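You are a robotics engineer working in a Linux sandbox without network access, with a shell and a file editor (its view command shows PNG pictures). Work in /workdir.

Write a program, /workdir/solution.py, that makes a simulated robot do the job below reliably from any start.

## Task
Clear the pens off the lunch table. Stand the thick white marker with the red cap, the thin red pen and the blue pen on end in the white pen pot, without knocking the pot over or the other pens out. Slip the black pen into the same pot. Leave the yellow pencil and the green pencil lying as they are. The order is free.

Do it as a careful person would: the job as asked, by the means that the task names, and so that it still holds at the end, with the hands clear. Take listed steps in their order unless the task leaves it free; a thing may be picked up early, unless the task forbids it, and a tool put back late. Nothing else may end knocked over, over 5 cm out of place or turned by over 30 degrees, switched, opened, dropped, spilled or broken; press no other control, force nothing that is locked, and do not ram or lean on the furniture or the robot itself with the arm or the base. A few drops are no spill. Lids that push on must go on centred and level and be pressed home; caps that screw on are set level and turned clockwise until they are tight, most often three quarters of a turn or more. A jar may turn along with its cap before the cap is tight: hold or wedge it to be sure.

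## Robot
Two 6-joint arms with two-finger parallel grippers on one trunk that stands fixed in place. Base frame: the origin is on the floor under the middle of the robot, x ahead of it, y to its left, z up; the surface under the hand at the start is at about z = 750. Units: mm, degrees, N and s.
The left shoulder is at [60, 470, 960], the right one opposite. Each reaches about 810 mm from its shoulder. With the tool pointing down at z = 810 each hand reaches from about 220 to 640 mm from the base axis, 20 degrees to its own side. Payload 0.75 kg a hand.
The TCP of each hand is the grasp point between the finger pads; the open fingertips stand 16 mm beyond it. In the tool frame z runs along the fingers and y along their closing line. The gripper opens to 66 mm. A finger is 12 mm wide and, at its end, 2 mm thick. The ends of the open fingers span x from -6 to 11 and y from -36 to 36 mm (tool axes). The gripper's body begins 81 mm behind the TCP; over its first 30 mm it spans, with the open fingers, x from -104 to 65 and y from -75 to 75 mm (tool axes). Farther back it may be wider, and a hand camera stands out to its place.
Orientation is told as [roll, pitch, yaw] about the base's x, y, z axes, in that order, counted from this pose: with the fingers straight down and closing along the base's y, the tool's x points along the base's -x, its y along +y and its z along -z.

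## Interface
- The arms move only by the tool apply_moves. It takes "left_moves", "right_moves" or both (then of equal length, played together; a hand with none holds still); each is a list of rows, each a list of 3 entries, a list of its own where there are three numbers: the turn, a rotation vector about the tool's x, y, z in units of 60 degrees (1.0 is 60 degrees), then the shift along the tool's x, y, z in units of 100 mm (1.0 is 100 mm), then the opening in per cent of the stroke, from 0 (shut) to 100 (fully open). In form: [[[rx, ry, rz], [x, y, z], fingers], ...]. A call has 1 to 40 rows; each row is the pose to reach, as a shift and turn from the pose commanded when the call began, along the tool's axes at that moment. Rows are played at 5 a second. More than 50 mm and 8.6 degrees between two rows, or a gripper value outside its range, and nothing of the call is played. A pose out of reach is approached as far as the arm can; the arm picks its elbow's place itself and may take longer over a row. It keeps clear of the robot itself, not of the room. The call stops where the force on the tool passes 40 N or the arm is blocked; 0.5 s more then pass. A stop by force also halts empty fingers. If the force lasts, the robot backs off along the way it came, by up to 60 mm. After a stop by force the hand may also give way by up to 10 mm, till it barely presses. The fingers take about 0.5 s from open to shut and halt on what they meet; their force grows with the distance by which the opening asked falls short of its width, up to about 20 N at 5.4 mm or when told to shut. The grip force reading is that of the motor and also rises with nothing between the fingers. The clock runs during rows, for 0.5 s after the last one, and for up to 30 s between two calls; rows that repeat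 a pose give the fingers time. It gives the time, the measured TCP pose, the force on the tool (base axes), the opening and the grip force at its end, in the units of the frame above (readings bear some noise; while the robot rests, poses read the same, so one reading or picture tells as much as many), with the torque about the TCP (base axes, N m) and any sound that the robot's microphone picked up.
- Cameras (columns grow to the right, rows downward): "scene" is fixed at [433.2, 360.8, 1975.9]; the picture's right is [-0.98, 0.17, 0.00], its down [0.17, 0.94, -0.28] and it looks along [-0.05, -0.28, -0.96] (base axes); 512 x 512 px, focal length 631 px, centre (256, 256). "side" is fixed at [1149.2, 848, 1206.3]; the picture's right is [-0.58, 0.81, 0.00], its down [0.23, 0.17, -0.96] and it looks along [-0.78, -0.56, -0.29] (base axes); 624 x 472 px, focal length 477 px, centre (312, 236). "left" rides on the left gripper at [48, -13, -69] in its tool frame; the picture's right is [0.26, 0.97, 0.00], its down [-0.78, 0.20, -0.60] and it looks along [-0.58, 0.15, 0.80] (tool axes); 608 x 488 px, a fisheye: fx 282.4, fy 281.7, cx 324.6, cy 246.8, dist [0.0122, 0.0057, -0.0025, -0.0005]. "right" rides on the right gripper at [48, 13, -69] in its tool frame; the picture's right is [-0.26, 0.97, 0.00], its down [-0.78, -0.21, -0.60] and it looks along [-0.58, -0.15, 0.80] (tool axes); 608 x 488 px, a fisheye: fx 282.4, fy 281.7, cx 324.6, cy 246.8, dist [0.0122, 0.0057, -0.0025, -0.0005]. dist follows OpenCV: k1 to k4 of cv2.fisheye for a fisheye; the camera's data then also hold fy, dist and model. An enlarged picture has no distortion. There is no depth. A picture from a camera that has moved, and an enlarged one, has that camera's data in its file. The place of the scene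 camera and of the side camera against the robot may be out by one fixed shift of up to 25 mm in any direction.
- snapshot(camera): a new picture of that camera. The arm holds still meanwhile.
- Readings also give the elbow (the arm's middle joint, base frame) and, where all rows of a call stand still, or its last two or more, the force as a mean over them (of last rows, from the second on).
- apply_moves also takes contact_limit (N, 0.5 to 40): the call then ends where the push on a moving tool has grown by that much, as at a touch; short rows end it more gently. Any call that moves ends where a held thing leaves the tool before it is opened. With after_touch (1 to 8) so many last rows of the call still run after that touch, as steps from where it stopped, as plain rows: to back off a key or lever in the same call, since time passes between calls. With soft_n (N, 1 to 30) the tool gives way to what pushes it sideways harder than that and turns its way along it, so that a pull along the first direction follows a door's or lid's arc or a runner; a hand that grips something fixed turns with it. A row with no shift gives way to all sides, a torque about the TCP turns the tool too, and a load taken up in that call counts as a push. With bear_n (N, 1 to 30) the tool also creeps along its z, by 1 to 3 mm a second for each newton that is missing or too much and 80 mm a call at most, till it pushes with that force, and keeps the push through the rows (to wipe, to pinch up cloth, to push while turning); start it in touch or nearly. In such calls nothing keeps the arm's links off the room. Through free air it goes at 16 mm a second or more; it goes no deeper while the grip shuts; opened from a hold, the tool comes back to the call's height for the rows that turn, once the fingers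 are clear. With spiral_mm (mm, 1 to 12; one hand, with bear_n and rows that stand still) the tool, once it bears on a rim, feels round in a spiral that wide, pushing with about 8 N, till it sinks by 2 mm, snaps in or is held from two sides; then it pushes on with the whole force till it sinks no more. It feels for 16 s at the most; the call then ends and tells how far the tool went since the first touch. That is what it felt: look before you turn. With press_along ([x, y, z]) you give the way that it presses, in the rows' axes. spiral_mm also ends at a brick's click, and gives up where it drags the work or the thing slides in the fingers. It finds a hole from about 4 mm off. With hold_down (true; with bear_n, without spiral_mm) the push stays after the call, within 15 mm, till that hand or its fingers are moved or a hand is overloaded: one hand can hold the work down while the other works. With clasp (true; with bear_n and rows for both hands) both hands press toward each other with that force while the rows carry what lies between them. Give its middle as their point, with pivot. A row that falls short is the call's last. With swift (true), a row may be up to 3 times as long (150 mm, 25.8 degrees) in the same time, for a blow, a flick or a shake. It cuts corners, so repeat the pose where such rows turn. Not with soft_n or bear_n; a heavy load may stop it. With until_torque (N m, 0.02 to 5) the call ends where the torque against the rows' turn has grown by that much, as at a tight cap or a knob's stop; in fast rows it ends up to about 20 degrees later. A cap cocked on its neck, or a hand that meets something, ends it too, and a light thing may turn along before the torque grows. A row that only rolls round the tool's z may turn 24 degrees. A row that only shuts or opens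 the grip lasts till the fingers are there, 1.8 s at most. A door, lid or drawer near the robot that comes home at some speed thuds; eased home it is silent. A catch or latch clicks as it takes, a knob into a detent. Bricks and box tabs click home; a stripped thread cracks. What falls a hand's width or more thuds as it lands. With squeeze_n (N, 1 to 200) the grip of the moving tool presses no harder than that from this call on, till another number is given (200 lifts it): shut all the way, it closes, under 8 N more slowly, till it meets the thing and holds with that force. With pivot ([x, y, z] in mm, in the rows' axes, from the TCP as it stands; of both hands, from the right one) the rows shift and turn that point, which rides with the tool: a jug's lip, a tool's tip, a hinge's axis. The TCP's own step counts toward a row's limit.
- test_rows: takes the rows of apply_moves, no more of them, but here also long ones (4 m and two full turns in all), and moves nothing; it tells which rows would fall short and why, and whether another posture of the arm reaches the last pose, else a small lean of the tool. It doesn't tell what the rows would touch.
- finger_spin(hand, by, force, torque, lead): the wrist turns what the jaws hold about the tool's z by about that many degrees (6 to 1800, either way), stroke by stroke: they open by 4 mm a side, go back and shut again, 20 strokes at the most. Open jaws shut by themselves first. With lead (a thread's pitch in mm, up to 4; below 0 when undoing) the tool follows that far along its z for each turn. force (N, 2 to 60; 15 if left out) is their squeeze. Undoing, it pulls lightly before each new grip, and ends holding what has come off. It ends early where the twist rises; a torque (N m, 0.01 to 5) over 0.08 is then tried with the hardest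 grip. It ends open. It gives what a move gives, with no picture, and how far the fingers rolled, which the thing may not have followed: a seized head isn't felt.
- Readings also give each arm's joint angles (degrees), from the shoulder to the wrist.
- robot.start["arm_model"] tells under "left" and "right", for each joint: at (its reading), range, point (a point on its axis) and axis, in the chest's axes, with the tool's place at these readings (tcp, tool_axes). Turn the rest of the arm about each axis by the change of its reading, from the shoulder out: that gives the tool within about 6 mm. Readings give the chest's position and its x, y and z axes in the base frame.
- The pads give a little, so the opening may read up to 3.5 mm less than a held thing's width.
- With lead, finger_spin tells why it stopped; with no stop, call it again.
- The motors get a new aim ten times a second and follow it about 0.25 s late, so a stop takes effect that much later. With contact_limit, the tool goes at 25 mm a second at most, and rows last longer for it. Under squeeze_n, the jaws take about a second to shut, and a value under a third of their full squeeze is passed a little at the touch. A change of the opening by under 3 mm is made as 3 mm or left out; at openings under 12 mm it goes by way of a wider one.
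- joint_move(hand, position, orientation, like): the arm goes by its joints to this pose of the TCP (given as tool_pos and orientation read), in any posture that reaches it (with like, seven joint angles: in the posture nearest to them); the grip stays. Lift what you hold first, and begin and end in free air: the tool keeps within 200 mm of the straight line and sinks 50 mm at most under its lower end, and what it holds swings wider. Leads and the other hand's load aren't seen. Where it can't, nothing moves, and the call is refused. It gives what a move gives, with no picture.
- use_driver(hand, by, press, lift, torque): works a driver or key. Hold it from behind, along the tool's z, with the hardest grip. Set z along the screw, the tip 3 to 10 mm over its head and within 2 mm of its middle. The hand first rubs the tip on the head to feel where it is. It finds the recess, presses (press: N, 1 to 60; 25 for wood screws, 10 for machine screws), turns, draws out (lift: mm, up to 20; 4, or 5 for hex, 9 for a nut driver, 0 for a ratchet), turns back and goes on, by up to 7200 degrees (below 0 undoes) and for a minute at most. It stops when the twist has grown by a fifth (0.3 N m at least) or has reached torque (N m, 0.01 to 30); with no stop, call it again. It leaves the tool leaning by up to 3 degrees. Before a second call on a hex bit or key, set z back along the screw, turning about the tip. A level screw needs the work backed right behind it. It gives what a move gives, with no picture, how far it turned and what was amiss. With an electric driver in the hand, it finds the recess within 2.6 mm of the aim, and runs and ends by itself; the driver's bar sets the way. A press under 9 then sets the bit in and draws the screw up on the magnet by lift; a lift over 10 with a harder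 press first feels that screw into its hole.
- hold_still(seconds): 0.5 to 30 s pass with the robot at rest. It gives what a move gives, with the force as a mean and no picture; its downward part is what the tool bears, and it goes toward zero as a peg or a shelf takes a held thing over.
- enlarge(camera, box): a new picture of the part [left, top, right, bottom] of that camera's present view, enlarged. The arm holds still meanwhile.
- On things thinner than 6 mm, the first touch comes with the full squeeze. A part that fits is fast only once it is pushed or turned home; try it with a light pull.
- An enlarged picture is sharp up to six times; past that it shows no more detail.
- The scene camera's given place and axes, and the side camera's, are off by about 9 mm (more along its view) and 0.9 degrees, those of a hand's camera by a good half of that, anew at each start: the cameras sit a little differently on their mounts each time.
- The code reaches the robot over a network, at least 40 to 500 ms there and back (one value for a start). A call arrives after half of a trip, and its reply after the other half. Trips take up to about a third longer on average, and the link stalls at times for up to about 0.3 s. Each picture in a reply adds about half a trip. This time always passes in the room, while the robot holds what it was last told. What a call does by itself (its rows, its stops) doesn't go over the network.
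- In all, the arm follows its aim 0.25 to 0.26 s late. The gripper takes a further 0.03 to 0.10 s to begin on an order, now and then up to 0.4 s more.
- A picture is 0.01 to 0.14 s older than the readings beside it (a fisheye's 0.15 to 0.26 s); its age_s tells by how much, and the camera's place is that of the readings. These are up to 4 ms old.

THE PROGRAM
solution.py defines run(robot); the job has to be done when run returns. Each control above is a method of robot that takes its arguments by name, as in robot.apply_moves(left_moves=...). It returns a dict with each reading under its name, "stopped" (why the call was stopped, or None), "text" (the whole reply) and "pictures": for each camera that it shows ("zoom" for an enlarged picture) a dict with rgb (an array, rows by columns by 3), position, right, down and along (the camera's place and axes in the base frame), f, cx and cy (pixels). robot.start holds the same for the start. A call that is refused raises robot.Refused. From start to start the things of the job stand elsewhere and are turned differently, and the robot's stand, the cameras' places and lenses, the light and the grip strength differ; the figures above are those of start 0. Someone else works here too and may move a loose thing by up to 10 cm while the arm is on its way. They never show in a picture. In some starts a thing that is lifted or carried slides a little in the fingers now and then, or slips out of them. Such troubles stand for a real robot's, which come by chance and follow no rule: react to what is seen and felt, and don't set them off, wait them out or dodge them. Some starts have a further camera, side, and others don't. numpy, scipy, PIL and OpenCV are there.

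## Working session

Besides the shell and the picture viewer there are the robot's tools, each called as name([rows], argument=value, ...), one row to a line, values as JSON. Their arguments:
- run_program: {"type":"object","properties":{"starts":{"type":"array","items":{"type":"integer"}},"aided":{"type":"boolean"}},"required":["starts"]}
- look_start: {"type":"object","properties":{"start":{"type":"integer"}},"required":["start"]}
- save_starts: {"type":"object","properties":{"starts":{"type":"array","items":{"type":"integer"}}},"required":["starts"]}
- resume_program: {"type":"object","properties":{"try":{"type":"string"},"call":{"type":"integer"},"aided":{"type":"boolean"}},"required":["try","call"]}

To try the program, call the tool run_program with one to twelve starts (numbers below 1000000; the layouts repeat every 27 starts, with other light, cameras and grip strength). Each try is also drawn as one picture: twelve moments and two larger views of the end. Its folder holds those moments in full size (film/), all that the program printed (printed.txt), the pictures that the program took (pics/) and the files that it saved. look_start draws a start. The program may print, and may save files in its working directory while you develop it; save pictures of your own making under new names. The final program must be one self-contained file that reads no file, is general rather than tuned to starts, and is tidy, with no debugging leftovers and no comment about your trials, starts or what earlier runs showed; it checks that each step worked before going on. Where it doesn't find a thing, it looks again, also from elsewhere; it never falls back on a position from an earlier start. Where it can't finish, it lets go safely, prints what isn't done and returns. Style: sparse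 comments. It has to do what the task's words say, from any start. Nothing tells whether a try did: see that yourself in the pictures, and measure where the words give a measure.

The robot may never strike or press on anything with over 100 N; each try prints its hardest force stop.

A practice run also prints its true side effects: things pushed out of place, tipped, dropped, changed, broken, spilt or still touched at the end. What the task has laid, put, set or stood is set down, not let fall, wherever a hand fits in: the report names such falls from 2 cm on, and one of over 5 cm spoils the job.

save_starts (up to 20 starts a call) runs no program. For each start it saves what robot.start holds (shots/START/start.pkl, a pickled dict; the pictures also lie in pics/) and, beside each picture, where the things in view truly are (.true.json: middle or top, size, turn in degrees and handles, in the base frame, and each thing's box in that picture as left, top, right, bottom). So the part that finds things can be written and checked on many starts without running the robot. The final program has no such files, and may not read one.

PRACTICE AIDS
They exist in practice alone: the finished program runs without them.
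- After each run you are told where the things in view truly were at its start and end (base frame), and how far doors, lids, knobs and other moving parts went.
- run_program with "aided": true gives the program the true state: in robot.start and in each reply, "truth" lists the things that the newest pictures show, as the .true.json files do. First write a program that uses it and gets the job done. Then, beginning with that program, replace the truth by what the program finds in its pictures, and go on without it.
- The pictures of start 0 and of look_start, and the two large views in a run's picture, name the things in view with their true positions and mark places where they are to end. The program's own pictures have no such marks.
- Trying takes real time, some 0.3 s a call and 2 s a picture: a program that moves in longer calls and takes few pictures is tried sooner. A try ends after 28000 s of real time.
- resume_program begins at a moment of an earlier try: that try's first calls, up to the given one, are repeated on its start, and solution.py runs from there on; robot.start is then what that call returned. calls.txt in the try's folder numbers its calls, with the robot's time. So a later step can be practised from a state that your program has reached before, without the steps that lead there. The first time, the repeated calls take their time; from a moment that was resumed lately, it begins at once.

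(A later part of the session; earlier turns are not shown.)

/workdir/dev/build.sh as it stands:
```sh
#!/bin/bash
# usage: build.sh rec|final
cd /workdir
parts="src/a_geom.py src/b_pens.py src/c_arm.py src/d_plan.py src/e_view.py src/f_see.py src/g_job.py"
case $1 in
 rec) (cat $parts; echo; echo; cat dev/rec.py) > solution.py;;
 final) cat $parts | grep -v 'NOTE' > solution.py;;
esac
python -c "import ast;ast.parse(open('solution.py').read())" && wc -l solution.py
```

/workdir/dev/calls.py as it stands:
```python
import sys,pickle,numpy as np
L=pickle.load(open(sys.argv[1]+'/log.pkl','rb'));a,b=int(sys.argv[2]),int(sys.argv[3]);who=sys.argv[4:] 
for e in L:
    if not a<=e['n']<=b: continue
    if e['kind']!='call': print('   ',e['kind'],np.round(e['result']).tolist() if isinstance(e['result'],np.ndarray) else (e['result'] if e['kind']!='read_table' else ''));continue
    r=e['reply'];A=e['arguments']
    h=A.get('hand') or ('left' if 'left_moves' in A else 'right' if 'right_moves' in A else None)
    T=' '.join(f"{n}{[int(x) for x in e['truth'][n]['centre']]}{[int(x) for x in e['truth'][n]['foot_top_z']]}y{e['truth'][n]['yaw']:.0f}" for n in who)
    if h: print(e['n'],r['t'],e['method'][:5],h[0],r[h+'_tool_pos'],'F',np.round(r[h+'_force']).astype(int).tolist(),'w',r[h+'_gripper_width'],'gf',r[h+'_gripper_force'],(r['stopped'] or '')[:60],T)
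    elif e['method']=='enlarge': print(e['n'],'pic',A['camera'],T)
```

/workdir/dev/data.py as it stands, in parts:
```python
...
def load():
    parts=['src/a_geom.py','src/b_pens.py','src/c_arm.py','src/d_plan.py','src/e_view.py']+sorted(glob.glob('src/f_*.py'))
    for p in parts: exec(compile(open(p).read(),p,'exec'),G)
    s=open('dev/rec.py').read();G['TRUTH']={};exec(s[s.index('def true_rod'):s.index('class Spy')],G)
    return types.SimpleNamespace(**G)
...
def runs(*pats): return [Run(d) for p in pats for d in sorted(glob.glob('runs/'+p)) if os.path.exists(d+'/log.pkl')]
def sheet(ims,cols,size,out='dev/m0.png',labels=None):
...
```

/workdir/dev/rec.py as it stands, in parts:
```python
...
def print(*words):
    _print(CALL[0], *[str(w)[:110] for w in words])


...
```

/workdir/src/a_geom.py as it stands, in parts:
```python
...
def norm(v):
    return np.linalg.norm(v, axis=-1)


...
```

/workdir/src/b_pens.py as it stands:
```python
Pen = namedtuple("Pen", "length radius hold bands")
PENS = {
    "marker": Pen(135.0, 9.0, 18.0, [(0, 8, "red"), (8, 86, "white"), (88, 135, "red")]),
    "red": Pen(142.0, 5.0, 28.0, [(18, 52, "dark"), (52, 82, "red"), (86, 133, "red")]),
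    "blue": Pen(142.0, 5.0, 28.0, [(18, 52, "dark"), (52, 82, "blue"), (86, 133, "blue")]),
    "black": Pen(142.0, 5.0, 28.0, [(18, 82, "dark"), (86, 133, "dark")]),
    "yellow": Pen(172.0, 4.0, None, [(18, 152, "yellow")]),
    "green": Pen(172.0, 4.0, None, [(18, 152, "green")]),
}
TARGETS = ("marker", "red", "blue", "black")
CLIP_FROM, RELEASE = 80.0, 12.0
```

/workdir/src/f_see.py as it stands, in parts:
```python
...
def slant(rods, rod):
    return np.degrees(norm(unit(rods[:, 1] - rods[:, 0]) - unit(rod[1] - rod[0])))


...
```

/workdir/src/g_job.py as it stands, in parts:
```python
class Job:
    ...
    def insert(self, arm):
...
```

```bash
cd /workdir; cp solution.py dev/final_017.py; cp -r src dev/src_017; dev/build.sh rec; cat runs/017_start1025/printed.txt; echo; cat runs/017_start1009/printed.txt; cat dev/rec.py; cat dev/data.py
```

```text
1269 solution.py
Looking again: the black pen lies too far from where it was expected.
Looking again: stopped in row 1 (right hand): the force on the tool passed its limit at 40 N (the readings are from after the stop); the commanded pose is now the measured one.
Looking again: stopped in row 1 (left hand): the force on the tool passed its limit at 40 N (the readings are from after the stop); the commanded pose is now the measured one.
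Looking again: the black pen is not where it was seen.
The marker and the three pens stand in the pot.

Looking again: the marker pen lies too far from where it was expected.
Looking again: the marker pen is not where it was seen.
Looking again: the black pen lies too far from where it was expected.
Looking again: the black pen lies too far from where it was expected.
Looking again: the black pen lies too far from where it was expected.
Looking again: the marker pen lies too far from where it was expected.
Looking again: the black pen lies too far from where it was expected.
Looking again: the black pen lies too far from where it was expected.
Looking again: the black pen lies too far from where it was expected.
The marker and the three pens stand in the pot.
# ---- development only: recorder ----
import pickle
LOG, TRUTH, COUNT, CALL = [], {}, [0], [0]
_run = run


def note_truth(reply):
    things = reply.get("truth") or []
    pens = [t for t in things if t["name"] == "pen"]
    for t in things:
        if t["name"] in ("marker pen", "pen pot"):
            TRUTH[{"marker pen": "marker", "pen pot": "pot"}[t["name"]]] = t
    if "red" not in TRUTH:
        if len(pens) == 3:
            TRUTH.update(zip(("red", "black", "blue"), sorted(pens, key=lambda t: -t["centre"][1])))
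        return
    from itertools import permutations
    best = min(permutations(("red", "black", "blue"), len(pens)),
               key=lambda names: sum(min(norm(np.subtract(TRUTH[n]["centre"], t["centre"])), 1e4) ** .5 for n, t in zip(names, pens)))
    TRUTH.update(zip(best, pens))


def true_rod(name, prior=None):
    t, pen = TRUTH[name], PENS[name]
    span = t["foot_top_z"][1] - t["foot_top_z"][0]
    angles = np.radians(np.arange(0, 86))
    fat = 2 * pen.radius if name == "marker" else 5
    e = angles[np.abs(pen.length * np.sin(angles) + fat * np.cos(angles) - span).argmin()] if span > 2 * pen.radius + 3 else 0
    sign = -1 if name == "marker" else 1
    rods = [np.array(t["centre"]) + np.outer([.5, -.5], sign * heading(t["yaw"]) * np.cos(e) + s * np.sin(e) * UP) * pen.length for s in (1, -1)]
    if prior is None:
        return rods[0]
    return min(rods, key=lambda r: norm(r - prior).sum())


class Spy:
    def __init__(self, robot):
        self.robot, self.start, self.Refused = robot, robot.start, robot.Refused
        note_truth(robot.start)

    def __getattr__(self, method):
        def call(**arguments):
            reply = getattr(self.robot, method)(**arguments)
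            CALL[0] += 1
            note_truth(reply)
            entry = dict(kind="call", n=CALL[0], method=method, truth=dict(TRUTH), arguments=arguments,
                         reply={k: v for k, v in reply.items() if k not in ("pictures", "truth")})
            if reply.get("pictures"):
                COUNT[0] += 1
                entry["picture"] = COUNT[0]
                for p in reply["pictures"].values():
                    p["ordinal"] = COUNT[0]
            LOG.append(entry)
            return reply
        return call


_views_of = views_of


def views_of(pictures):
    views = _views_of(pictures)
    for view, picture in zip(views, pictures):
        view.ordinal = picture.get("ordinal")
    return views


def _plain(x):
    if isinstance(x, View):
        return dict(view=getattr(x, "ordinal", None), position=x.position.copy(), axes=x.axes.copy())
    if isinstance(x, (list, tuple)):
        return [_plain(y) for y in x]
    return None if callable(x) else x


def _recorded(name):
    function = globals()[name]

    def call(*arguments):
        before = _plain(arguments)
        NOTE.values = []
        result = function(*arguments)
        LOG.append(dict(kind=name, n=CALL[0], arguments=before, result=_plain(result), truth=dict(TRUTH), scores=NOTE.values))
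        return result
    globals()[name] = call


class Notes:
    values = []

    def append(self, x):
        if not isinstance(x, tuple):
            return self.values.append(round(float(x), 2))
        true = ""
        if x[0] == "release" and x[1] in TRUTH:
            true = f"true low {TRUTH[x[1]]['foot_top_z'][0] - POT_FLOOR:.0f}"
        _print(CALL[0], *[np.round(v).astype(int).tolist() if isinstance(v, np.ndarray) else round(v, 1) if isinstance(v, float) else v for v in x], true)

    def extend(self, xs):
        for x in xs:
            self.append(x)


NOTE, _print = Notes(), print


def print(*words):
    _print(CALL[0], *[str(w)[:110] for w in words])


def run(robot):
    for name in ("search_pot", "search_pens", "align_with_pot", "find_lying", "find_held", "find_potted", "camera_error"):
        _recorded(name)
    try:
        _run(Spy(robot))
    finally:
        pickle.dump(LOG, open("log.pkl", "wb"))
        _print("calls", CALL[0], "pictures", COUNT[0], "t", [e["reply"]["t"] for e in LOG if "t" in e.get("reply", {})][-1:])
import sys,glob,json,pickle,os,types,time,numpy as np,cv2
np.set_printoptions(precision=1,suppress=True,linewidth=200)
G={'NOTE':[]}
def load():
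    parts=['src/a_geom.py','src/b_pens.py','src/c_arm.py','src/d_plan.py','src/e_view.py']+sorted(glob.glob('src/f_*.py'))
    for p in parts: exec(compile(open(p).read(),p,'exec'),G)
    s=open('dev/rec.py').read();G['TRUTH']={};exec(s[s.index('def true_rod'):s.index('class Spy')],G)
    return types.SimpleNamespace(**G)
S=load()
class Run:
    def __init__(s,d):
        s.d=d;s.name=d.split('/')[-1];s.log=pickle.load(open(d+'/log.pkl','rb'))
        s.files=sorted(glob.glob(d+'/pics/*zoom.png'),key=lambda f:int(f.split('/')[-1].split('_')[0]))
        s.cam={e['picture']:e['arguments']['camera'] for e in s.log if 'picture' in e}
    def view(s,k,aligned=False):
        o=k['view'] if isinstance(k,dict) else k;f=s.files[o-1];p=json.load(open(f[:-4]+'.json'));p['rgb']=cv2.imread(f)[...,::-1].copy()
        v=S.views_of([p])[0];v.rgb=p["rgb"];v.ordinal=o;v.camera=s.cam[o]
        if isinstance(k,dict) and (aligned or v.camera=='scene'): v.position=k['position'].copy();v.axes=k['axes'].copy()
        return v
    def tiles(s,ks):
        P=[]
        for k in ks:
            f=s.files[k['view']-1];p=json.load(open(f[:-4]+'.json'));p['rgb']=cv2.imread(f)[...,::-1].copy();p['position']=k['position'];P.append(p)
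        V=S.views_of(P)
        for v,p in zip(V,P): v.rgb=p['rgb']
        return V
    def of(s,kind): return [e for e in s.log if e['kind']==kind]
def true_rod(e,name,prior=None):
    G['TRUTH']=e['truth'];return G['true_rod'](name,prior)
def true_pot(e): return np.array([*e['truth']['pot']['centre'][:2],750.])
def runs(*pats): return [Run(d) for p in pats for d in sorted(glob.glob('runs/'+p)) if os.path.exists(d+'/log.pkl')]
def sheet(ims,cols,size,out='dev/m0.png',labels=None):
    o=[]
    for i,im in enumerate(ims):
        if im.dtype!=np.uint8: im=np.clip(im*255,0,255).astype(np.uint8)
        if im.ndim==2: im=np.dstack([im]*3)
        k=size/max(im.shape[:2]);im=cv2.resize(im[...,::-1],None,fx=k,fy=k,interpolation=cv2.INTER_AREA);c=np.zeros((size,size,3),np.uint8);c[:im.shape[0],:im.shape[1]]=im[:size,:size]
        if labels: cv2.putText(c,str(labels[i]),(3,14),0,.45,(255,0,255),1)
        o.append(c)
    o+=[o[0]*0]*(-len(o)%cols);cv2.imwrite(out,np.vstack([np.hstack(o[i:i+cols]) for i in range(0,len(o),cols)]))
def draw_rod(im,v,rod,col=(0,255,0)):
    a,b=(v.project(rod)*16).astype(int).tolist();cv2.line(im,a,b,col,1,cv2.LINE_AA,4);cv2.circle(im,a,64,col,1,cv2.LINE_AA,4)
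def draw_pot(im,v,pot,col=(255,0,0)):
    for z in(0,98): cv2.polylines(im,[(v.project(pot+40*S.heading(np.arange(0,360,10))+[0,0,z])*16).astype(np.int32)],True,col,1,cv2.LINE_AA,4)
```

run_program(starts=[1001,1025,1009], aided=true)

```text
start 1001: the program ran to its end; ended at 707 s after 532 calls; force stops 0; side effects: none; picture: runs/018_start1001/film.png
truly, at the start (base frame, mm): marker pen middle [581.0, 393.0, 759.0], turned -36.0 degrees; pot of pens top [649.0, 145.0, 754.0], turned -177.0 degrees; pen middle [523.0, 251.0, 755.0], turned -13.0 degrees; pen middle [453.0, -210.0, 755.0], turned 149.0 degrees; pen middle [630.0, -64.0, 755.0], turned -20.0 degrees; pen pot middle [649.0, 145.0, 799.0], turned -177.0 degrees
truly, at the end (base frame, mm): marker pen middle [645.0, 130.0, 819.0], turned 112.0 degrees; pot of pens top [648.0, 145.0, 754.0], turned -178.0 degrees; pen middle [669.0, 136.0, 820.0], turned -70.0 degrees; pen middle [652.0, 141.0, 813.0], turned -64.0 degrees; pen middle [631.0, 135.0, 817.0], turned -76.0 degrees; pen pot middle [648.0, 145.0, 799.0], turned -178.0 degrees; paper cup middle [500.0, -750.0, 806.0], turned 90.0 degrees
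11 plan red left (0, 28.0, 0, 0, 0) True 2.0 
27 Looking again: the red pen is not where it was seen.
38 plan red left (1, 60, 20, 0, 0) False 0.0 
81 plan marker left (0, 18.0, 20, 0, 0) True 0.0 
115 lean marker 5.1 [3, 1, 141] 135.3 
131 release marker 0.3 0.0 4.4 [0, 2, 0] [0, 10, 10] [0, 15, 4] true low -1
159 plan red left (0, 28.0, 20, 0, 0) True 0.0 
165 Looking again: the red pen lies too far from where it was expected.
185 plan blue right (0, 60, 20, 0, 0) False 0.0 
235 plan blue left (0, 28.0, 20, 0, 0) True 0.0 
268 lean blue 9.2 [13, 9, 148] 129.3 
284 release blue 4.1 0.0 4.3 [0, 3, 0] [13, 18, 10] [10, 20, 4] true low -1
313 plan black right (1, 112, 38, 8, 28) False 17.1 
339 Looking again: the black pen is no longer in the hand.
362 plan black left (0, 28.0, 20, 0, 0) True 0.9 
396 lean black 8.7 [1, -6, 163] 114.5 
413 release black 9.6 0.0 -0.1 [0, 2, 0] [-9, 17, 12] [-11, 21, 4] true low -2
441 plan red left (0, 28.0, 20, 0, 0) True 0.7 
473 lean red 10.2 [4, 0, 150] 127.0 
488 lean red 4.1 [-9, 4, 151] 133.8 
504 release red 10.2 0.0 0.7 [1, 1, 0] [20, 15, 7] [18, 18, 4] true low -1
532 The marker and the three pens stand in the pot.
calls 532 pictures 133 t [707.3]

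start 1025: the program ran to its end; ended at 640 s after 572 calls; force stops 2, the hardest at 40 N; side effects: none; picture: runs/018_start1025/film.png
truly, at the start (base frame, mm): marker pen middle [680.0, 267.0, 759.0], turned 60.0 degrees; pot of pens top [504.0, 47.0, 754.0], turned -132.0 degrees; pen middle [567.0, 166.0, 755.0], turned 167.0 degrees; pen middle [478.0, -228.0, 755.0], turned -81.0 degrees; pen middle [604.0, -87.0, 755.0], turned -27.0 degrees; pen pot middle [504.0, 47.0, 799.0], turned -132.0 degrees
truly, at the end (base frame, mm): marker pen middle [506.0, 26.0, 821.0], turned -176.0 degrees; pot of pens top [502.0, 47.0, 754.0], turned -131.0 degrees; pen middle [510.0, 50.0, 813.0], turned -23.0 degrees; pen middle [496.0, 55.0, 814.0], turned 76.0 degrees; pen middle [488.0, 55.0, 823.0], turned 15.0 degrees; pen pot middle [502.0, 47.0, 799.0], turned -131.0 degrees; paper cup middle [550.0, -700.0, 806.0], turned 90.0 degrees
10 plan black right (1, 60, 30, 8, 28) False 5.4 
18 Looking again: the black pen lies too far from where it was expected.
27 plan black right (1, 60, 30, 8, 14) False 4.7 
49 Looking again: stopped in row 1 (right hand): the force on the tool passed its limit at 40 N (the readings are
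59 plan black right (1, 60, 30, 0, 28) False 4.6 
103 plan marker left (0, 18.0, 28, -8, -28) True 5.2 
113 Looking again: the marker pen lies too far from where it was expected.
123 plan marker left (0, 18.0, 36, -8, -28) True 7.3 
130 Looking again: the marker pen lies too far from where it was expected.
139 plan marker left (0, 18.0, 28, -15, -28) True 9.8 
153 Looking again: stopped in row 1 (left hand): the force on the tool passed its limit at 40 N (the readings are 
163 plan red left (0, 28.0, 28, 0, 0) True 1.0 
199 lean red 6.7 [5, 4, 162] 120.1 
215 release red 1.9 0.0 -6.9 [3, -5, 0] [-12, 6, -1] [-20, 8, 4] true low -2
243 plan blue right (0, 28.0, 20, 0, 0) True 0.0 
276 lean blue 3.5 [-5, 8, 164] 112.8 
292 release blue 2.5 0.0 3.4 [2, -2, 0] [-5, -16, 9] [-8, -20, 4] true low -1
318 plan marker left (0, 18.0, 36, -8, -28) True 7.3 
325 Looking again: the marker pen lies too far from where it was expected.
347 plan marker left (0, 18.0, 36, -15, -28) True 10.1 
370 Looking again: it found no way there; nothing moved.
406 lean marker 6.0 [3, 4, 156] 128.2 
416 release marker 15.5 0.0 0.3 [5, 3, 0] [11, -24, 97] [7, -3, 4] true low 93
416 Looking again: the marker pen met something in the pot.
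455 lean marker 2.0 [-1, -12, 159] 128.0 
471 release marker 12.9 0.0 -3.3 [1, 1, 0] [6, -13, 3] [7, -13, 4] true low 4
498 plan black right (0, 28.0, 20, 0, 0) True 0.0 
529 lean black 1.0 [-9, 13, 160] 116.0 
545 release black 17.2 0.0 1.0 [-3, 0, 0] [-29, 5, 7] [-30, 3, 4] true low -1
571 The marker and the three pens stand in the pot.
calls 571 pictures 164 t [640.1]

start 1009: the program ran to its end; ended at 631 s after 579 calls; force stops 1, the hardest at 40 N; side effects: none; picture: runs/018_start1009/film.png
truly, at the start (base frame, mm): marker pen middle [470.0, 246.0, 759.0], turned 49.0 degrees; pot of pens top [603.0, 101.0, 754.0], turned -156.0 degrees; pen middle [439.0, 93.0, 755.0], turned -62.0 degrees; pen middle [522.0, -213.0, 755.0], turned 50.0 degrees; pen middle [676.0, -151.0, 755.0], turned 49.0 degrees; pen pot middle [603.0, 101.0, 799.0], turned -156.0 degrees
truly, at the end (base frame, mm): marker pen middle [612.0, 88.0, 819.0], turned 104.0 degrees; pot of pens top [603.0, 101.0, 754.0], turned -157.0 degrees; pen middle [611.0, 106.0, 813.0], turned -14.0 degrees; pen middle [593.0, 116.0, 816.0], turned 51.0 degrees; pen middle [600.0, 107.0, 816.0], turned 51.0 degrees; pen pot middle [603.0, 101.0, 799.0], turned -157.0 degrees
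11 plan marker left (0, 18.0, 20, 0, 0) True 0.0 
18 Looking again: the marker pen lies too far from where it was expected.
27 plan marker left (0, 18.0, 20, 0, 0) True 0.7 
60 lean marker 1.8 [11, 6, 171] 106.5 
76 release marker 2.0 5.0 -3.2 [2, 1, 0] [0, 9, 8] [-1, 10, 4] true low -1
105 plan red left (0, 28.0, 0, -8, 0) True 3.7 
147 lean red 2.9 [1, 9, 174] 99.6 
163 release red 10.0 20.0 -5.7 [0, 0, 0] [-16, 7, 20] [-22, 6, 4] true low -1
192 plan blue right (1, 60, 20, 0, 0) False 0.0 
242 plan blue left (0, 28.0, 20, 0, 0) True 0.0 
275 lean blue 5.1 [-6, -2, 154] 124.4 
291 release blue 5.1 0.0 0.5 [-1, -1, 0] [-18, -10, 6] [-21, -8, 4] true low -1
320 plan black right (1, 60, 38, -8, 0) False 4.6 
327 Looking again: the black pen lies too far from where it was expected.
349 plan black right (1, 60, 45, -8, 0) False 8.1 
363 Looking again: stopped in row 1 (right hand): the force on the tool passed its limit at 40 N (the readings are
386 plan black right (1, 60, 45, 0, -14) False 8.4 
397 Looking again: the black pen lies too far from where it was expected.
420 plan black right (1, 60, 38, -8, -14) False 7.0 
427 Looking again: the black pen lies too far from where it was expected.
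449 plan black right (1, 60, 38, -15, 0) False 8.4 
502 plan black left (0, 28.0, 20, 0, 0) True 0.0 
535 lean black 3.9 [-8, 0, 153] 124.7 
551 release black 12.7 0.0 2.4 [-1, 0, 0] [-15, -12, 8] [-19, -14, 4] true low -1
579 The marker and the three pens stand in the pot.
calls 579 pictures 153 t [630.9]
```

```bash
cd /workdir; R=runs/017_start1001; awk '$2>150 && $2<320' $R/calls.txt | awk '{printf "%s:%s:%s ", $1,$2,substr($4,1,5)}'; echo; ls $R/pics | grep png | tr '\n' ' '; ls $R/film
```

```text
114:150.7:apply 115:151.7:apply 116:152.7:apply 117:153.7:apply 118:154.9:apply 119:156.7:apply 120:158.8:joint 121:159.8:joint 122:160.1:enlar 123:160.6:enlar 124:161.0:enlar 125:161.4:enlar 126:161.9:enlar 127:162.3:enlar 128:166.3:apply 129:168.3:joint 130:169.4:joint 131:170.7:hold_ 132:170.9:enlar 133:172.6:hold_ 134:172.9:enlar 135:174.7:apply 136:176.0:hold_ 137:176.2:enlar 138:177.8:apply 139:179.1:hold_ 140:179.4:enlar 141:180.9:apply 142:181.9:apply 143:182.9:apply 144:183.9:apply 145:186.3:apply 146:187.7:apply 147:190.1:apply 148:192.1:joint 149:193.3:apply 150:195.6:joint 151:196.7:joint 152:197.0:enlar 153:197.4:enlar 154:197.8:enlar 155:198.3:enlar 156:198.7:enlar 157:199.2:enlar 158:203.1:apply 159:204.8:joint 160:206.5:joint 161:207.6:joint 162:208.8:hold_ 163:209.1:enlar 164:210.8:hold_ 165:211.1:enlar 166:213.2:joint 167:215.0:joint 168:216.1:joint 169:216.4:enlar 170:216.9:enlar 171:217.3:enlar 172:217.8:enlar 173:218.2:enlar 174:218.7:enlar 175:223.2:joint 176:224.9:joint 177:226.0:joint 178:227.3:hold_ 179:227.6:enlar 180:229.2:hold_ 181:229.5:enlar 182:231.3:apply 183:232.6:hold_ 184:232.8:enlar 185:234.4:apply 186:235.7:hold_ 187:236.0:enlar 188:237.3:apply 189:238.3:apply 190:239.3:apply 191:240.3:apply 192:242.3:apply 193:243.9:apply 194:246.3:apply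 195:248.7:joint 196:250.6:joint 197:252.5:joint 198:253.7:joint 199:255.5:joint 200:257.2:joint 201:258.4:joint 202:259.6:hold_ 203:259.9:enlar 204:262.4:joint 205:264.1:joint 206:265.2:joint 207:266.5:hold_ 208:266.8:enlar 209:270.0:joint 210:271.8:joint 211:272.9:joint 212:275.0:joint 213:277.0:joint 214:278.1:joint 215:278.4:enlar 216:278.8:enlar 217:279.3:enlar 218:279.7:enlar 219:280.1:enlar 220:280.6:enlar 221:284.7:joint 222:286.3:joint 223:287.4:joint 224:289.2:apply 225:290.2:apply 226:291.3:apply 227:292.3:apply 228:293.5:apply 229:295.3:apply 230:297.0:joint 231:298.8:joint 232:299.8:joint 233:300.1:enlar 234:300.6:enlar 235:301.0:enlar 236:301.4:enlar 237:301.9:enlar 238:302.3:enlar 239:306.6:enlar 240:307.0:enlar 241:307.4:enlar 242:307.9:enlar 243:308.3:enlar 244:308.7:enlar 245:312.8:enlar 246:313.2:enlar 247:313.6:enlar 248:314.1:enlar 249:314.5:enlar 250:315.0:enlar 251:319.1:enlar 252:319.5:enlar 
000_left.png 000_right.png 000_scene.png 000_side.png 007_zoom.png 008_zoom.png 009_zoom.png 010_zoom.png 011_zoom.png 012_zoom.png 020_zoom.png 021_zoom.png 023_zoom.png 025_zoom.png 028_zoom.png 031_zoom.png 050_zoom.png 056_zoom.png 065_zoom.png 066_zoom.png 067_zoom.png 068_zoom.png 069_zoom.png 070_zoom.png 080_zoom.png 086_zoom.png 095_zoom.png 096_zoom.png 097_zoom.png 098_zoom.png 099_zoom.png 100_zoom.png 110_zoom.png 116_zoom.png 124_zoom.png 125_zoom.png 127_zoom.png 128_zoom.png 129_zoom.png 130_zoom.png 145_zoom.png 146_zoom.png 147_zoom.png 148_zoom.png 149_zoom.png 150_zoom.png 156_zoom.png 158_zoom.png 162_zoom.png 165_zoom.png 179_zoom.png 180_zoom.png 181_zoom.png 182_zoom.png 183_zoom.png 184_zoom.png 191_zoom.png 193_zoom.png 197_zoom.png 198_zoom.png 199_zoom.png 200_zoom.png 201_zoom.png 202_zoom.png 208_zoom.png 210_zoom.png 214_zoom.png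 217_zoom.png 235_zoom.png 240_zoom.png 248_zoom.png 249_zoom.png 250_zoom.png 251_zoom.png 252_zoom.png 253_zoom.png 267_zoom.png 268_zoom.png 269_zoom.png 270_zoom.png 272_zoom.png 273_zoom.png 274_zoom.png 275_zoom.png 276_zoom.png 277_zoom.png 278_zoom.png 279_zoom.png 280_zoom.png 281_zoom.png 282_zoom.png 283_zoom.png 284_zoom.png 285_zoom.png 286_zoom.png 288_zoom.png 289_zoom.png 290_zoom.png 291_zoom.png 292_zoom.png 293_zoom.png 294_zoom.png 295_zoom.png 296_zoom.png 297_zoom.png 298_zoom.png 299_zoom.png 300_zoom.png 301_zoom.png 302_zoom.png 303_zoom.png 304_zoom.png 305_zoom.png 307_zoom.png 308_zoom.png 309_zoom.png 310_zoom.png 311_zoom.png 312_zoom.png 313_zoom.png 314_zoom.png 315_zoom.png 316_zoom.png 317_zoom.png 318_zoom.png 319_zoom.png 320_zoom.png 321_zoom.png 322_zoom.png 323_zoom.png 324_zoom.png 326_zoom.png 327_zoom.png 328_zoom.png 329_zoom.png 330_zoom.png 331_zoom.png 332_zoom.png 333_zoom.png 334_zoom.png 335_zoom.png 336_zoom.png 337_zoom.png 338_zoom.png 339_zoom.png 340_zoom.png 341_zoom.png 342_zoom.png 343_zoom.png 344_zoom.png 346_zoom.png 347_zoom.png 348_zoom.png 349_zoom.png 350_zoom.png 351_zoom.png 352_zoom.png 353_zoom.png 354_zoom.png 355_zoom.png 356_zoom.png 357_zoom.png 358_zoom.png 359_zoom.png 360_zoom.png 361_zoom.png 362_zoom.png 363_zoom.png 364_zoom.png 365_zoom.png 366_zoom.png 367_zoom.png 369_zoom.png 370_zoom.png 371_zoom.png 372_zoom.png 373_zoom.png 374_zoom.png 375_zoom.png 376_zoom.png 377_zoom.png 378_zoom.png 379_zoom.png 380_zoom.png 381_zoom.png 382_zoom.png 383_zoom.png 384_zoom.png 385_zoom.png 386_zoom.png 387_zoom.png 389_zoom.png 390_zoom.png 391_zoom.png 392_zoom.png 393_zoom.png 394_zoom.png 395_zoom.png 396_zoom.png 397_zoom.png 398_zoom.png 399_zoom.png 400_zoom.png 401_zoom.png 402_zoom.png 403_zoom.png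 404_zoom.png 405_zoom.png 406_zoom.png 407_zoom.png 408_zoom.png 409_zoom.png 410_zoom.png 411_zoom.png 412_zoom.png 414_zoom.png 415_zoom.png 416_zoom.png 417_zoom.png 418_zoom.png 00_0s.png
01_26s.png
02_50s.png
03_78s.png
04_104s.png
05_132s.png
06_155s.png
07_197s.png
08_244s.png
09_301s.png
10_375s.png
11_443s.png
```

```bash
cd /workdir; python - <<'E'
import sys;sys.path.insert(0,'dev');from data import *
R='runs/017_start1001/pics/'
ids=['050','056','080','086','110','116','198','210','235','240','249','251']
sheet([cv2.imread(R+i+'_zoom.png')[...,::-1] for i in ids],4,480,labels=ids)
E
```

```text
(no output)
```

View /workdir/dev/m0.png

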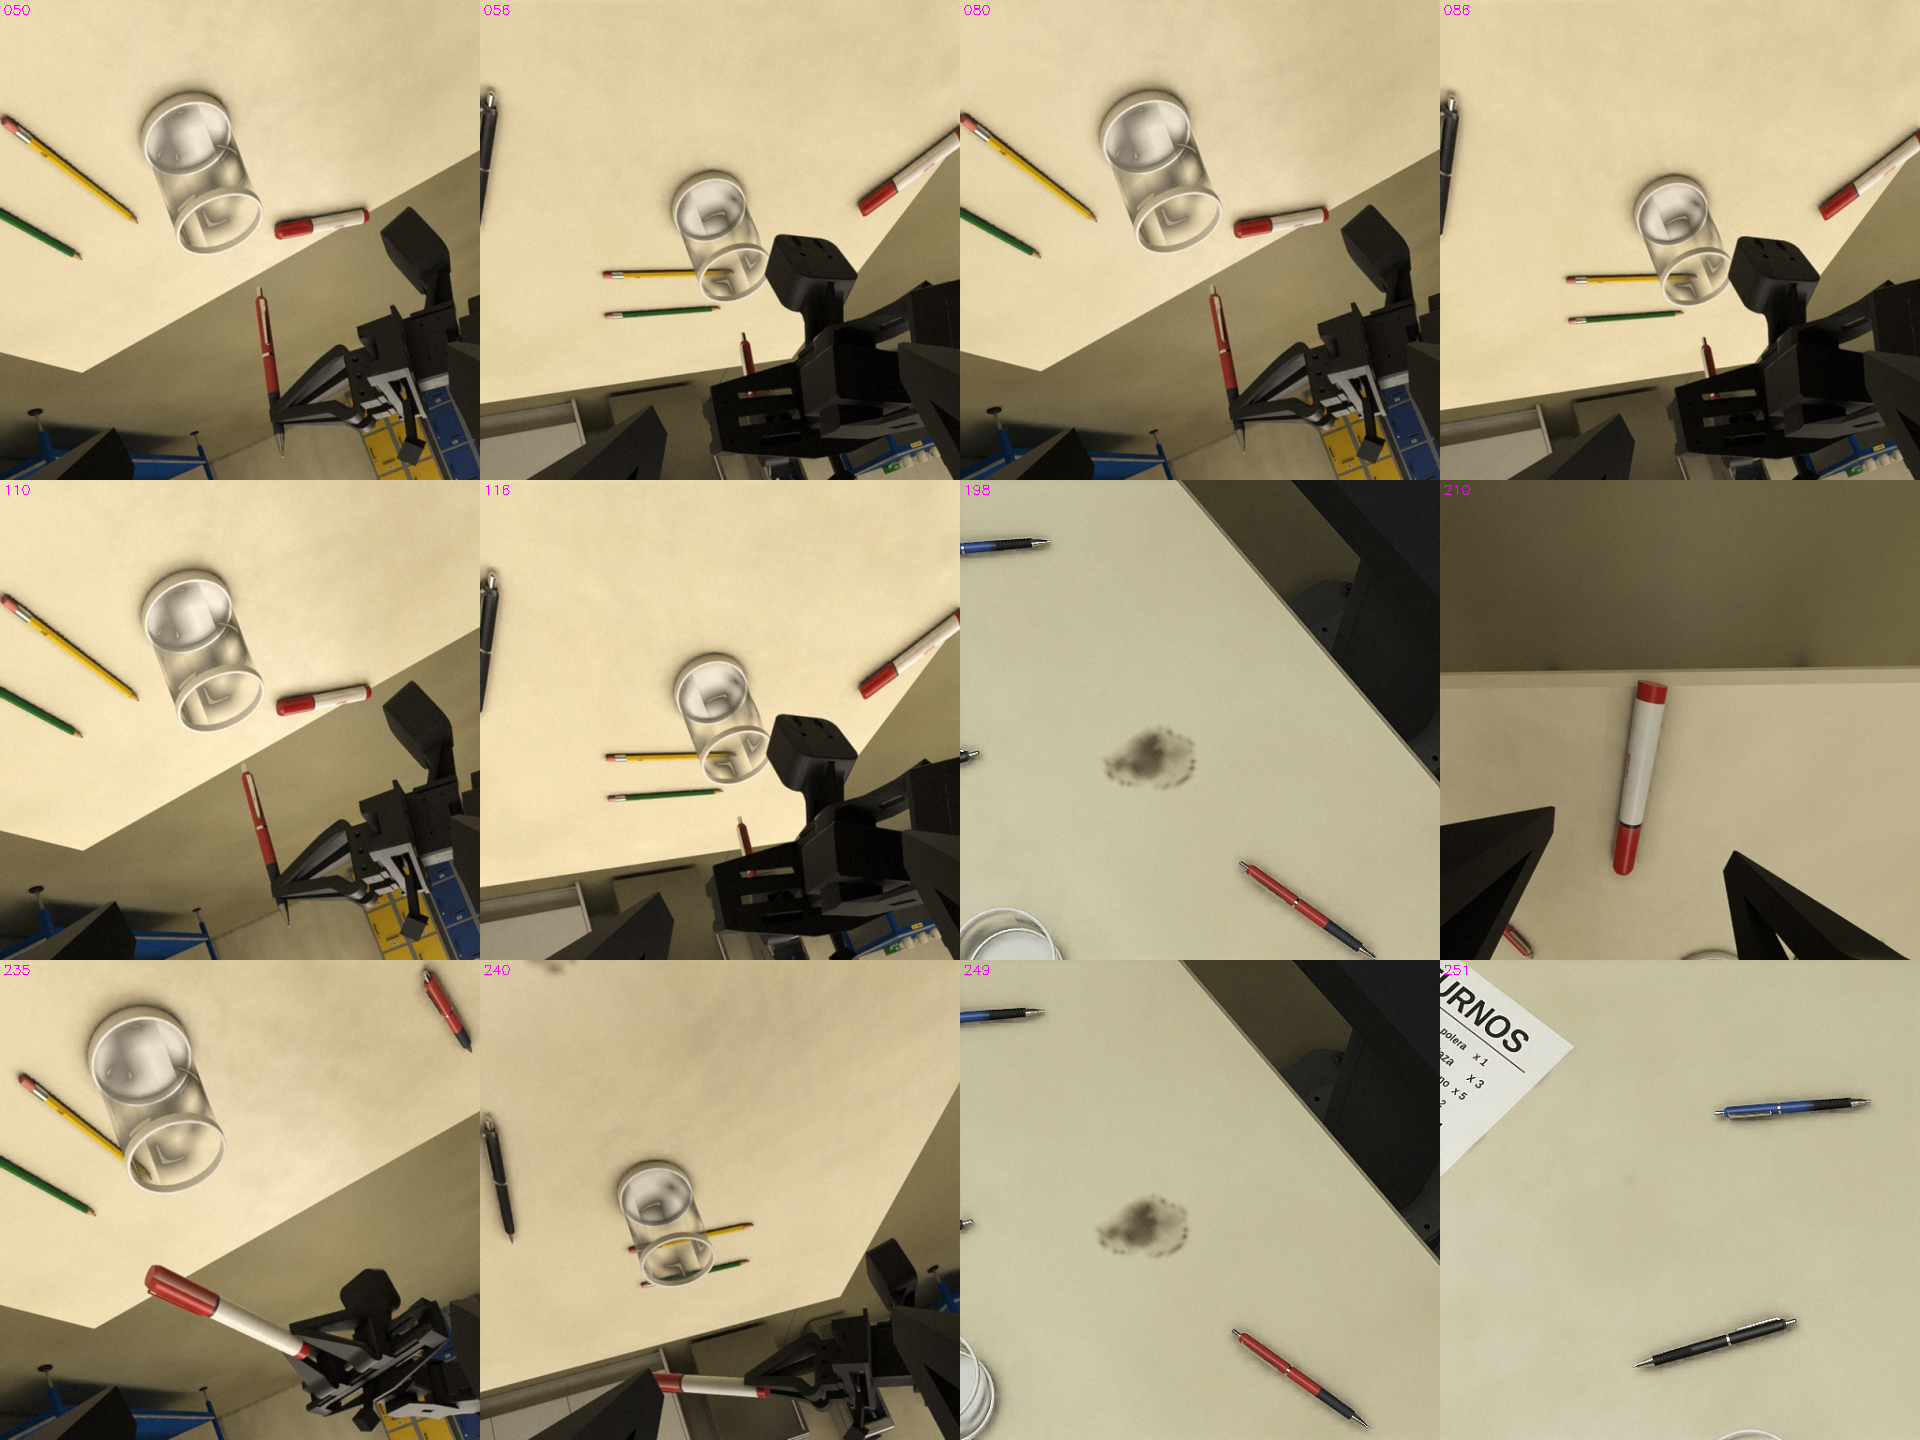

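```bash
cd /workdir; python - <<'E'
import sys;sys.path.insert(0,'dev');from data import *
n=0
for d in sorted(glob.glob('runs/*')):
    if not os.path.exists(d+'/log.pkl'): continue
    try: L=pickle.load(open(d+'/log.pkl','rb'))
    except Exception as e: continue
    L=[e for e in L if isinstance(e,dict) and e.get('kind')=='call' and 'truth' in e and 'pot' in e['truth']]
    if not L: continue
    n+=1
    for a,b in zip(L,L[1:]):
        s=np.subtract(b['truth']['pot']['centre'],a['truth']['pot']['centre'])
        if np.linalg.norm(s)>9: print(d,b['n'],b['method'],s)
print(n)
E
python dev/calls.py runs/018_start1025 33 50 black; python dev/calls.py runs/018_start1025 143 154 marker; python dev/calls.py runs/018_start1009 352 364 black
```

```text
42
33 pic scene black[604, -87, 755][750, 760]y-27
    search_pot [506.0, 40.0, 750.0]
35 pic right black[604, -87, 755][750, 760]y-27
    find_lying [[668.0, -124.0, 750.0], [541.0, -61.0, 759.0]]
36 34.9 apply r [606.8, -99.3, 817.7] F [6, 5, 5] w 66.0 gf 0.1  black[604, -87, 755][750, 760]y-27
37 pic scene black[604, -87, 755][750, 760]y-27
    search_pot [504.0, 41.0, 750.0]
39 pic right black[604, -87, 755][750, 760]y-27
    find_lying [[671.0, -125.0, 749.0], [545.0, -62.0, 756.0]]
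40 37.8 apply r [604.8, -100.6, 779.8] F [-21, -17, 5] w 42.0 gf 0.1  black[604, -87, 755][750, 760]y-27
42 pic right black[604, -87, 755][750, 760]y-27
    find_lying [[668.0, -124.0, 752.0], [543.0, -58.0, 753.0]]
43 40.1 apply r [605.2, -101.1, 769.5] F [-11, -10, 9] w 42.2 gf 0.5  black[604, -87, 755][750, 760]y-27
44 40.9 apply r [605.3, -100.8, 769.3] F [-25, -20, 12] w 42.5 gf 1.7  black[604, -87, 755][750, 760]y-27
45 41.7 apply r [605.6, -99.9, 769.4] F [-15, -11, 13] w 42.9 gf 2.4  black[604, -87, 755][750, 760]y-27
46 42.5 apply r [605.6, -100.1, 769.3] F [-22, -19, 9] w 42.5 gf 1.7  black[604, -87, 755][750, 760]y-27
47 45.0 apply r [604.7, -100.2, 767.4] F [-17, -16, 6] w 18.3 gf 0.7  black[602, -92, 754][746, 762]y-27
48 45.8 apply r [605.0, -99.4, 767.3] F [-28, -23, 11] w 18.7 gf 1.6  black[602, -92, 754][746, 762]y-27
49 46.9 apply r [606.0, -98.0, 767.2] F [8, 7, -1] w 18.3 gf 0.1 stopped in row 1 (right hand): the force on the tool passed  black[602, -91, 754][746, 762]y-26
50 49.3 apply r [602.0, -101.8, 841.8] F [-4, -4, -8] w 18.0 gf 0.0  black[602, -91, 754][746, 762]y-26
144 pic left marker[732, 292, 759][750, 768]y54
    camera_error [array([-0.257433  ,  0.18018725, -0.42663372]), np.float32(0.66663045)]
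146 pic left marker[732, 292, 759][750, 768]y54
    find_lying [[700.0, 233.0, 759.0], [781.0, 342.0, 762.0]]
147 148.1 apply l [703.2, 247.6, 816.8] F [1, -1, 5] w 66.0 gf 0.1  marker[732, 292, 759][750, 768]y54
149 pic left marker[732, 292, 759][750, 768]y54
    find_lying [[696.0, 234.0, 763.0], [776.0, 342.0, 763.0]]
150 150.6 apply l [699.4, 249.6, 786.1] F [7, -2, 5] w 57.0 gf 0.1  marker[732, 292, 759][750, 768]y54
152 pic left marker[732, 292, 759][750, 768]y54
    find_lying [[699.0, 235.0, 759.0], [777.0, 345.0, 763.0]]
153 153.3 apply l [700.3, 249.3, 778.9] F [9, -4, 2] w 57.4 gf 2.1 stopped in row 1 (left hand): the force on the tool passed i marker[732, 292, 759][750, 768]y54
154 155.5 apply l [695.4, 250.8, 839.5] F [-2, 1, -9] w 57.0 gf 0.1  marker[732, 292, 759][750, 768]y54
352 381.1 joint r [679.7, -140.2, 875.8] F [-15, -7, 2] w 65.8 gf 0.2  black[676, -151, 755][750, 760]y49
354 pic right black[676, -151, 755][750, 760]y49
    camera_error [array([ 0.00852255, -0.20831845,  0.96530486]), np.float32(0.5990222)]
356 pic right black[676, -151, 755][750, 760]y49
    find_lying [[736.0, -90.0, 755.0], [633.0, -188.0, 753.0]]
357 384.9 apply r [682.1, -140.1, 813.5] F [4, 0, 5] w 65.8 gf 0.0  black[676, -151, 755][750, 760]y49
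359 pic right black[676, -151, 755][750, 760]y49
    find_lying [[736.0, -98.0, 758.0], [633.0, -196.0, 754.0]]
360 387.4 apply r [680.0, -145.2, 779.9] F [-7, -2, 6] w 35.0 gf 0.4  black[676, -151, 755][750, 760]y49
362 pic right black[676, -151, 755][750, 760]y49
    find_lying [[742.0, -101.0, 757.0], [635.0, -194.0, 756.0]]
363 389.8 apply r [684.4, -145.5, 780.0] F [7, 5, -1] w 34.5 gf 0.1 stopped in row 1 (right hand): the force on the tool passed  black[676, -151, 755][750, 760]y49
364 391.9 apply r [678.3, -148.1, 840.7] F [0, 0, -8] w 34.8 gf 0.2  black[676, -151, 755][750, 760]y49
```

```bash
cd /workdir; python - <<'E'
import sys;sys.path.insert(0,'dev');from data import *
R='runs/017_start1001/'
ids=['pics/158_zoom','pics/165_zoom','pics/191_zoom','pics/193_zoom','pics/214_zoom','pics/217_zoom','film/08_244s','film/09_301s']
sheet([cv2.imread(R+i+'.png')[...,::-1] for i in ids],4,480,labels=ids)
E
python - <<'E'
import sys;sys.path.insert(0,'/workdir/dev');import os;os.chdir('/workdir');from data import *
for d in ['018_start1009','018_start1025']:
    r=runs(d)[0];seen=None
    for e in r.log:
        if e['kind']=='find_lying':
            A=e['arguments'];res=e['result']
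            if res is not None: print(d,e['n'],A[1],A[3],'prior',A[2].mean(0)[:2],'shift',(res-A[2]).mean(0),'slant %.0f'%S.slant(res[None],A[2])[0],'true',e['truth'][A[1]]['centre'][:2],e['scores'])
E
```

```text
018_start1009 18 marker 70 prior [493.6 230.7] shift [-13.1  25.6   4.4] slant 4 true [470.0, 246.0] [0.82]
018_start1009 34 marker 70 prior [480.5 256.2] shift [-1.1 -1.2  3.3] slant 4 true [470.0, 246.0] [0.86]
018_start1009 37 marker 25 prior [479.4 255. ] shift [-1.1 -5.   3.2] slant 2 true [470.0, 246.0] [0.89]
018_start1009 40 marker 14 prior [478.3 250. ] shift [-0.2 -3.2  3.7] slant 2 true [470.0, 246.0] [0.83]
018_start1009 114 red 70 prior [446.4  89.4] shift [-1.4 15.3  0.3] slant 3 true [439.0, 93.0] [0.96]
018_start1009 118 red 25 prior [445.  104.7] shift [-2.5 -4.5  0.1] slant 1 true [439.0, 93.0] [0.99]
018_start1009 121 red 14 prior [442.6 100.2] shift [ 0.1 -1.1  0.5] slant 1 true [439.0, 93.0] [1.0]
018_start1009 198 blue 70 prior [ 525.2 -210. ] shift [-0.7  9.6 -0.2] slant 6 true [522.0, -213.0] [0.92]
018_start1009 201 blue 25 prior [ 524.5 -200.4] shift [-0.3 -4.5 -0.5] slant 1 true [522.0, -213.0] [0.91]
018_start1009 204 blue 14 prior [ 524.2 -205. ] shift [ 2.  -2.1 -0.3] slant 1 true [522.0, -213.0] [0.87]
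018_start1009 248 blue 70 prior [428.4 -24.6] shift [-2.9 -4.4 -4.4] slant 7 true [426.0, -33.0] [0.77]
018_start1009 251 blue 25 prior [425.5 -29.1] shift [-3.7 -2.6 -3.9] slant 5 true [426.0, -33.0] [0.77]
018_start1009 254 blue 14 prior [421.8 -31.7] shift [-1.3 -3.7 -4.9] slant 6 true [426.0, -33.0] [0.74]
018_start1009 327 black 70 prior [ 675.9 -154.3] shift [ 7.5 15.8  0.2] slant 5 true [676.0, -151.0] [0.98]
018_start1009 356 black 70 prior [ 683.4 -138.6] shift [ 1.1 -0.3 -0.7] slant 4 true [676.0, -151.0] [0.99]
018_start1009 359 black 25 prior [ 684.5 -138.9] shift [-0.1 -8.1  1.2] slant 1 true [676.0, -151.0] [0.88]
018_start1009 362 black 14 prior [ 684.4 -147. ] shift [ 4.2 -0.4  1.7] slant 3 true [676.0, -151.0] [0.82]
018_start1009 394 black 70 prior [ 688.4 -147.5] shift [-7.6  9.2  0.3] slant 6 true [676.0, -151.0] [0.94]
018_start1009 397 black 25 prior [ 680.8 -138.3] shift [ 1.9 -7.5  0.3] slant 0 true [676.0, -151.0] [0.93]
018_start1009 427 black 70 prior [ 682.7 -145.7] shift [-3.3 10.1  0.2] slant 5 true [676.0, -151.0] [0.96]
018_start1009 456 black 70 prior [ 679.6 -135.5] shift [-0.9 -1.  -0.4] slant 6 true [676.0, -151.0] [0.95]
018_start1009 459 black 25 prior [ 678.7 -136.4] shift [ 1.9 -5.7 -0.9] slant 4 true [676.0, -151.0] [0.92]
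018_start1009 462 black 14 prior [ 680.6 -142.1] shift [ 1.5 -3.5  0.7] slant 2 true [676.0, -151.0] [0.88]
018_start1009 508 black 70 prior [418.6 -23.5] shift [-1.5 -1.9 -3.6] slant 6 true [419.0, -30.0] [0.94]
018_start1009 511 black 25 prior [417.1 -25.3] shift [-4.1 -2.9 -3.6] slant 5 true [419.0, -30.0] [0.92]
018_start1009 514 black 14 prior [413.  -28.2] shift [-0.8 -1.7 -6.2] slant 6 true [419.0, -30.0] [0.73]
018_start1025 18 black 70 prior [591.1 -66.5] shift [ 15.9 -26.3  -0.4] slant 2 true [604.0, -87.0] [0.84]
018_start1025 35 black 70 prior [607.  -92.8] shift [-2.4  0.2 -0.8] slant 4 true [604.0, -87.0] [0.89]
018_start1025 39 black 25 prior [604.6 -92.6] shift [ 3.3 -1.  -2.6] slant 3 true [604.0, -87.0] [0.92]
018_start1025 42 black 14 prior [607.9 -93.6] shift [-2.6  2.8 -2.5] slant 1 true [604.0, -87.0] [0.85]
018_start1025 68 black 70 prior [603.  -95.9] shift [-1.6 -3.1 -1.2] slant 4 true [602.0, -91.0] [0.93]
018_start1025 72 black 25 prior [601.4 -99. ] shift [1.6 0.2 0. ] slant 4 true [602.0, -91.0] [0.97]
018_start1025 75 black 14 prior [603.  -98.8] shift [0.1 0.1 0.6] slant 4 true [602.0, -91.0] [0.91]
018_start1025 110 marker 70 prior [679.6 264.5] shift [ 7.1 -4.4  0.5] slant 0 true [680.0, 267.0] [0.9]
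018_start1025 113 marker 25 prior [686.7 260.1] shift [49.7 25.2  2.2] slant 5 true [732.0, 292.0] [0.73]
018_start1025 130 marker 70 prior [732.3 290.3] shift [ 7.1 -4.5  1.5] slant 1 true [732.0, 292.0] [0.9]
018_start1025 146 marker 70 prior [739.2 285.8] shift [1.2 1.7 1.5] slant 1 true [732.0, 292.0] [0.89]
018_start1025 149 marker 25 prior [740.4 287.6] shift [-4.1  0.5  3.9] slant 0 true [732.0, 292.0] [0.86]
018_start1025 152 marker 14 prior [736.3 288.1] shift [1.6 1.7 2.2] slant 2 true [732.0, 292.0] [0.82]
018_start1025 171 red 70 prior [570.8 158.7] shift [ 1.7 -7.   1.8] slant 2 true [567.0, 166.0] [0.97]
018_start1025 175 red 25 prior [572.5 151.7] shift [-3.7  1.9  3.2] slant 2 true [567.0, 166.0] [0.95]
018_start1025 178 red 14 prior [568.8 153.6] shift [1.4 0.7 2.7] slant 2 true [567.0, 166.0] [0.92]
018_start1025 250 blue 70 prior [ 484.8 -242. ] shift [-8.  20.2 -0.5] slant 1 true [478.0, -228.0] [0.93]
018_start1025 253 blue 25 prior [ 476.7 -221.8] shift [ 1.7 -1.2 -0.6] slant 0 true [478.0, -228.0] [0.93]
018_start1025 256 blue 14 prior [ 478.5 -223. ] shift [ 0.4  1.9 -0.4] slant 1 true [478.0, -228.0] [0.93]
018_start1025 325 marker 70 prior [731.3 306.2] shift [  8.6 -21.5   1.7] slant 2 true [732.0, 292.0] [0.93]
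018_start1025 354 marker 70 prior [740.  284.8] shift [-1.3  1.   1.5] slant 1 true [732.0, 292.0] [0.89]
018_start1025 357 marker 25 prior [738.6 285.8] shift [-3.5  0.7  2.8] slant 0 true [732.0, 292.0] [0.85]
018_start1025 360 marker 14 prior [735.1 286.6] shift [ 0.5 -0.   2.8] slant 1 true [732.0, 292.0] [0.8]
018_start1025 504 black 70 prior [ 402.2 -187. ] shift [-4.5 16.3 -1.4] slant 2 true [399.0, -173.0] [0.96]
018_start1025 507 black 25 prior [ 397.7 -170.7] shift [ 1.7 -0.3 -1.1] slant 2 true [399.0, -173.0] [0.95]
018_start1025 510 black 14 prior [ 399.4 -171. ] shift [ 0.9 -0.3 -0.6] slant 1 true [399.0, -173.0] [0.89]
```

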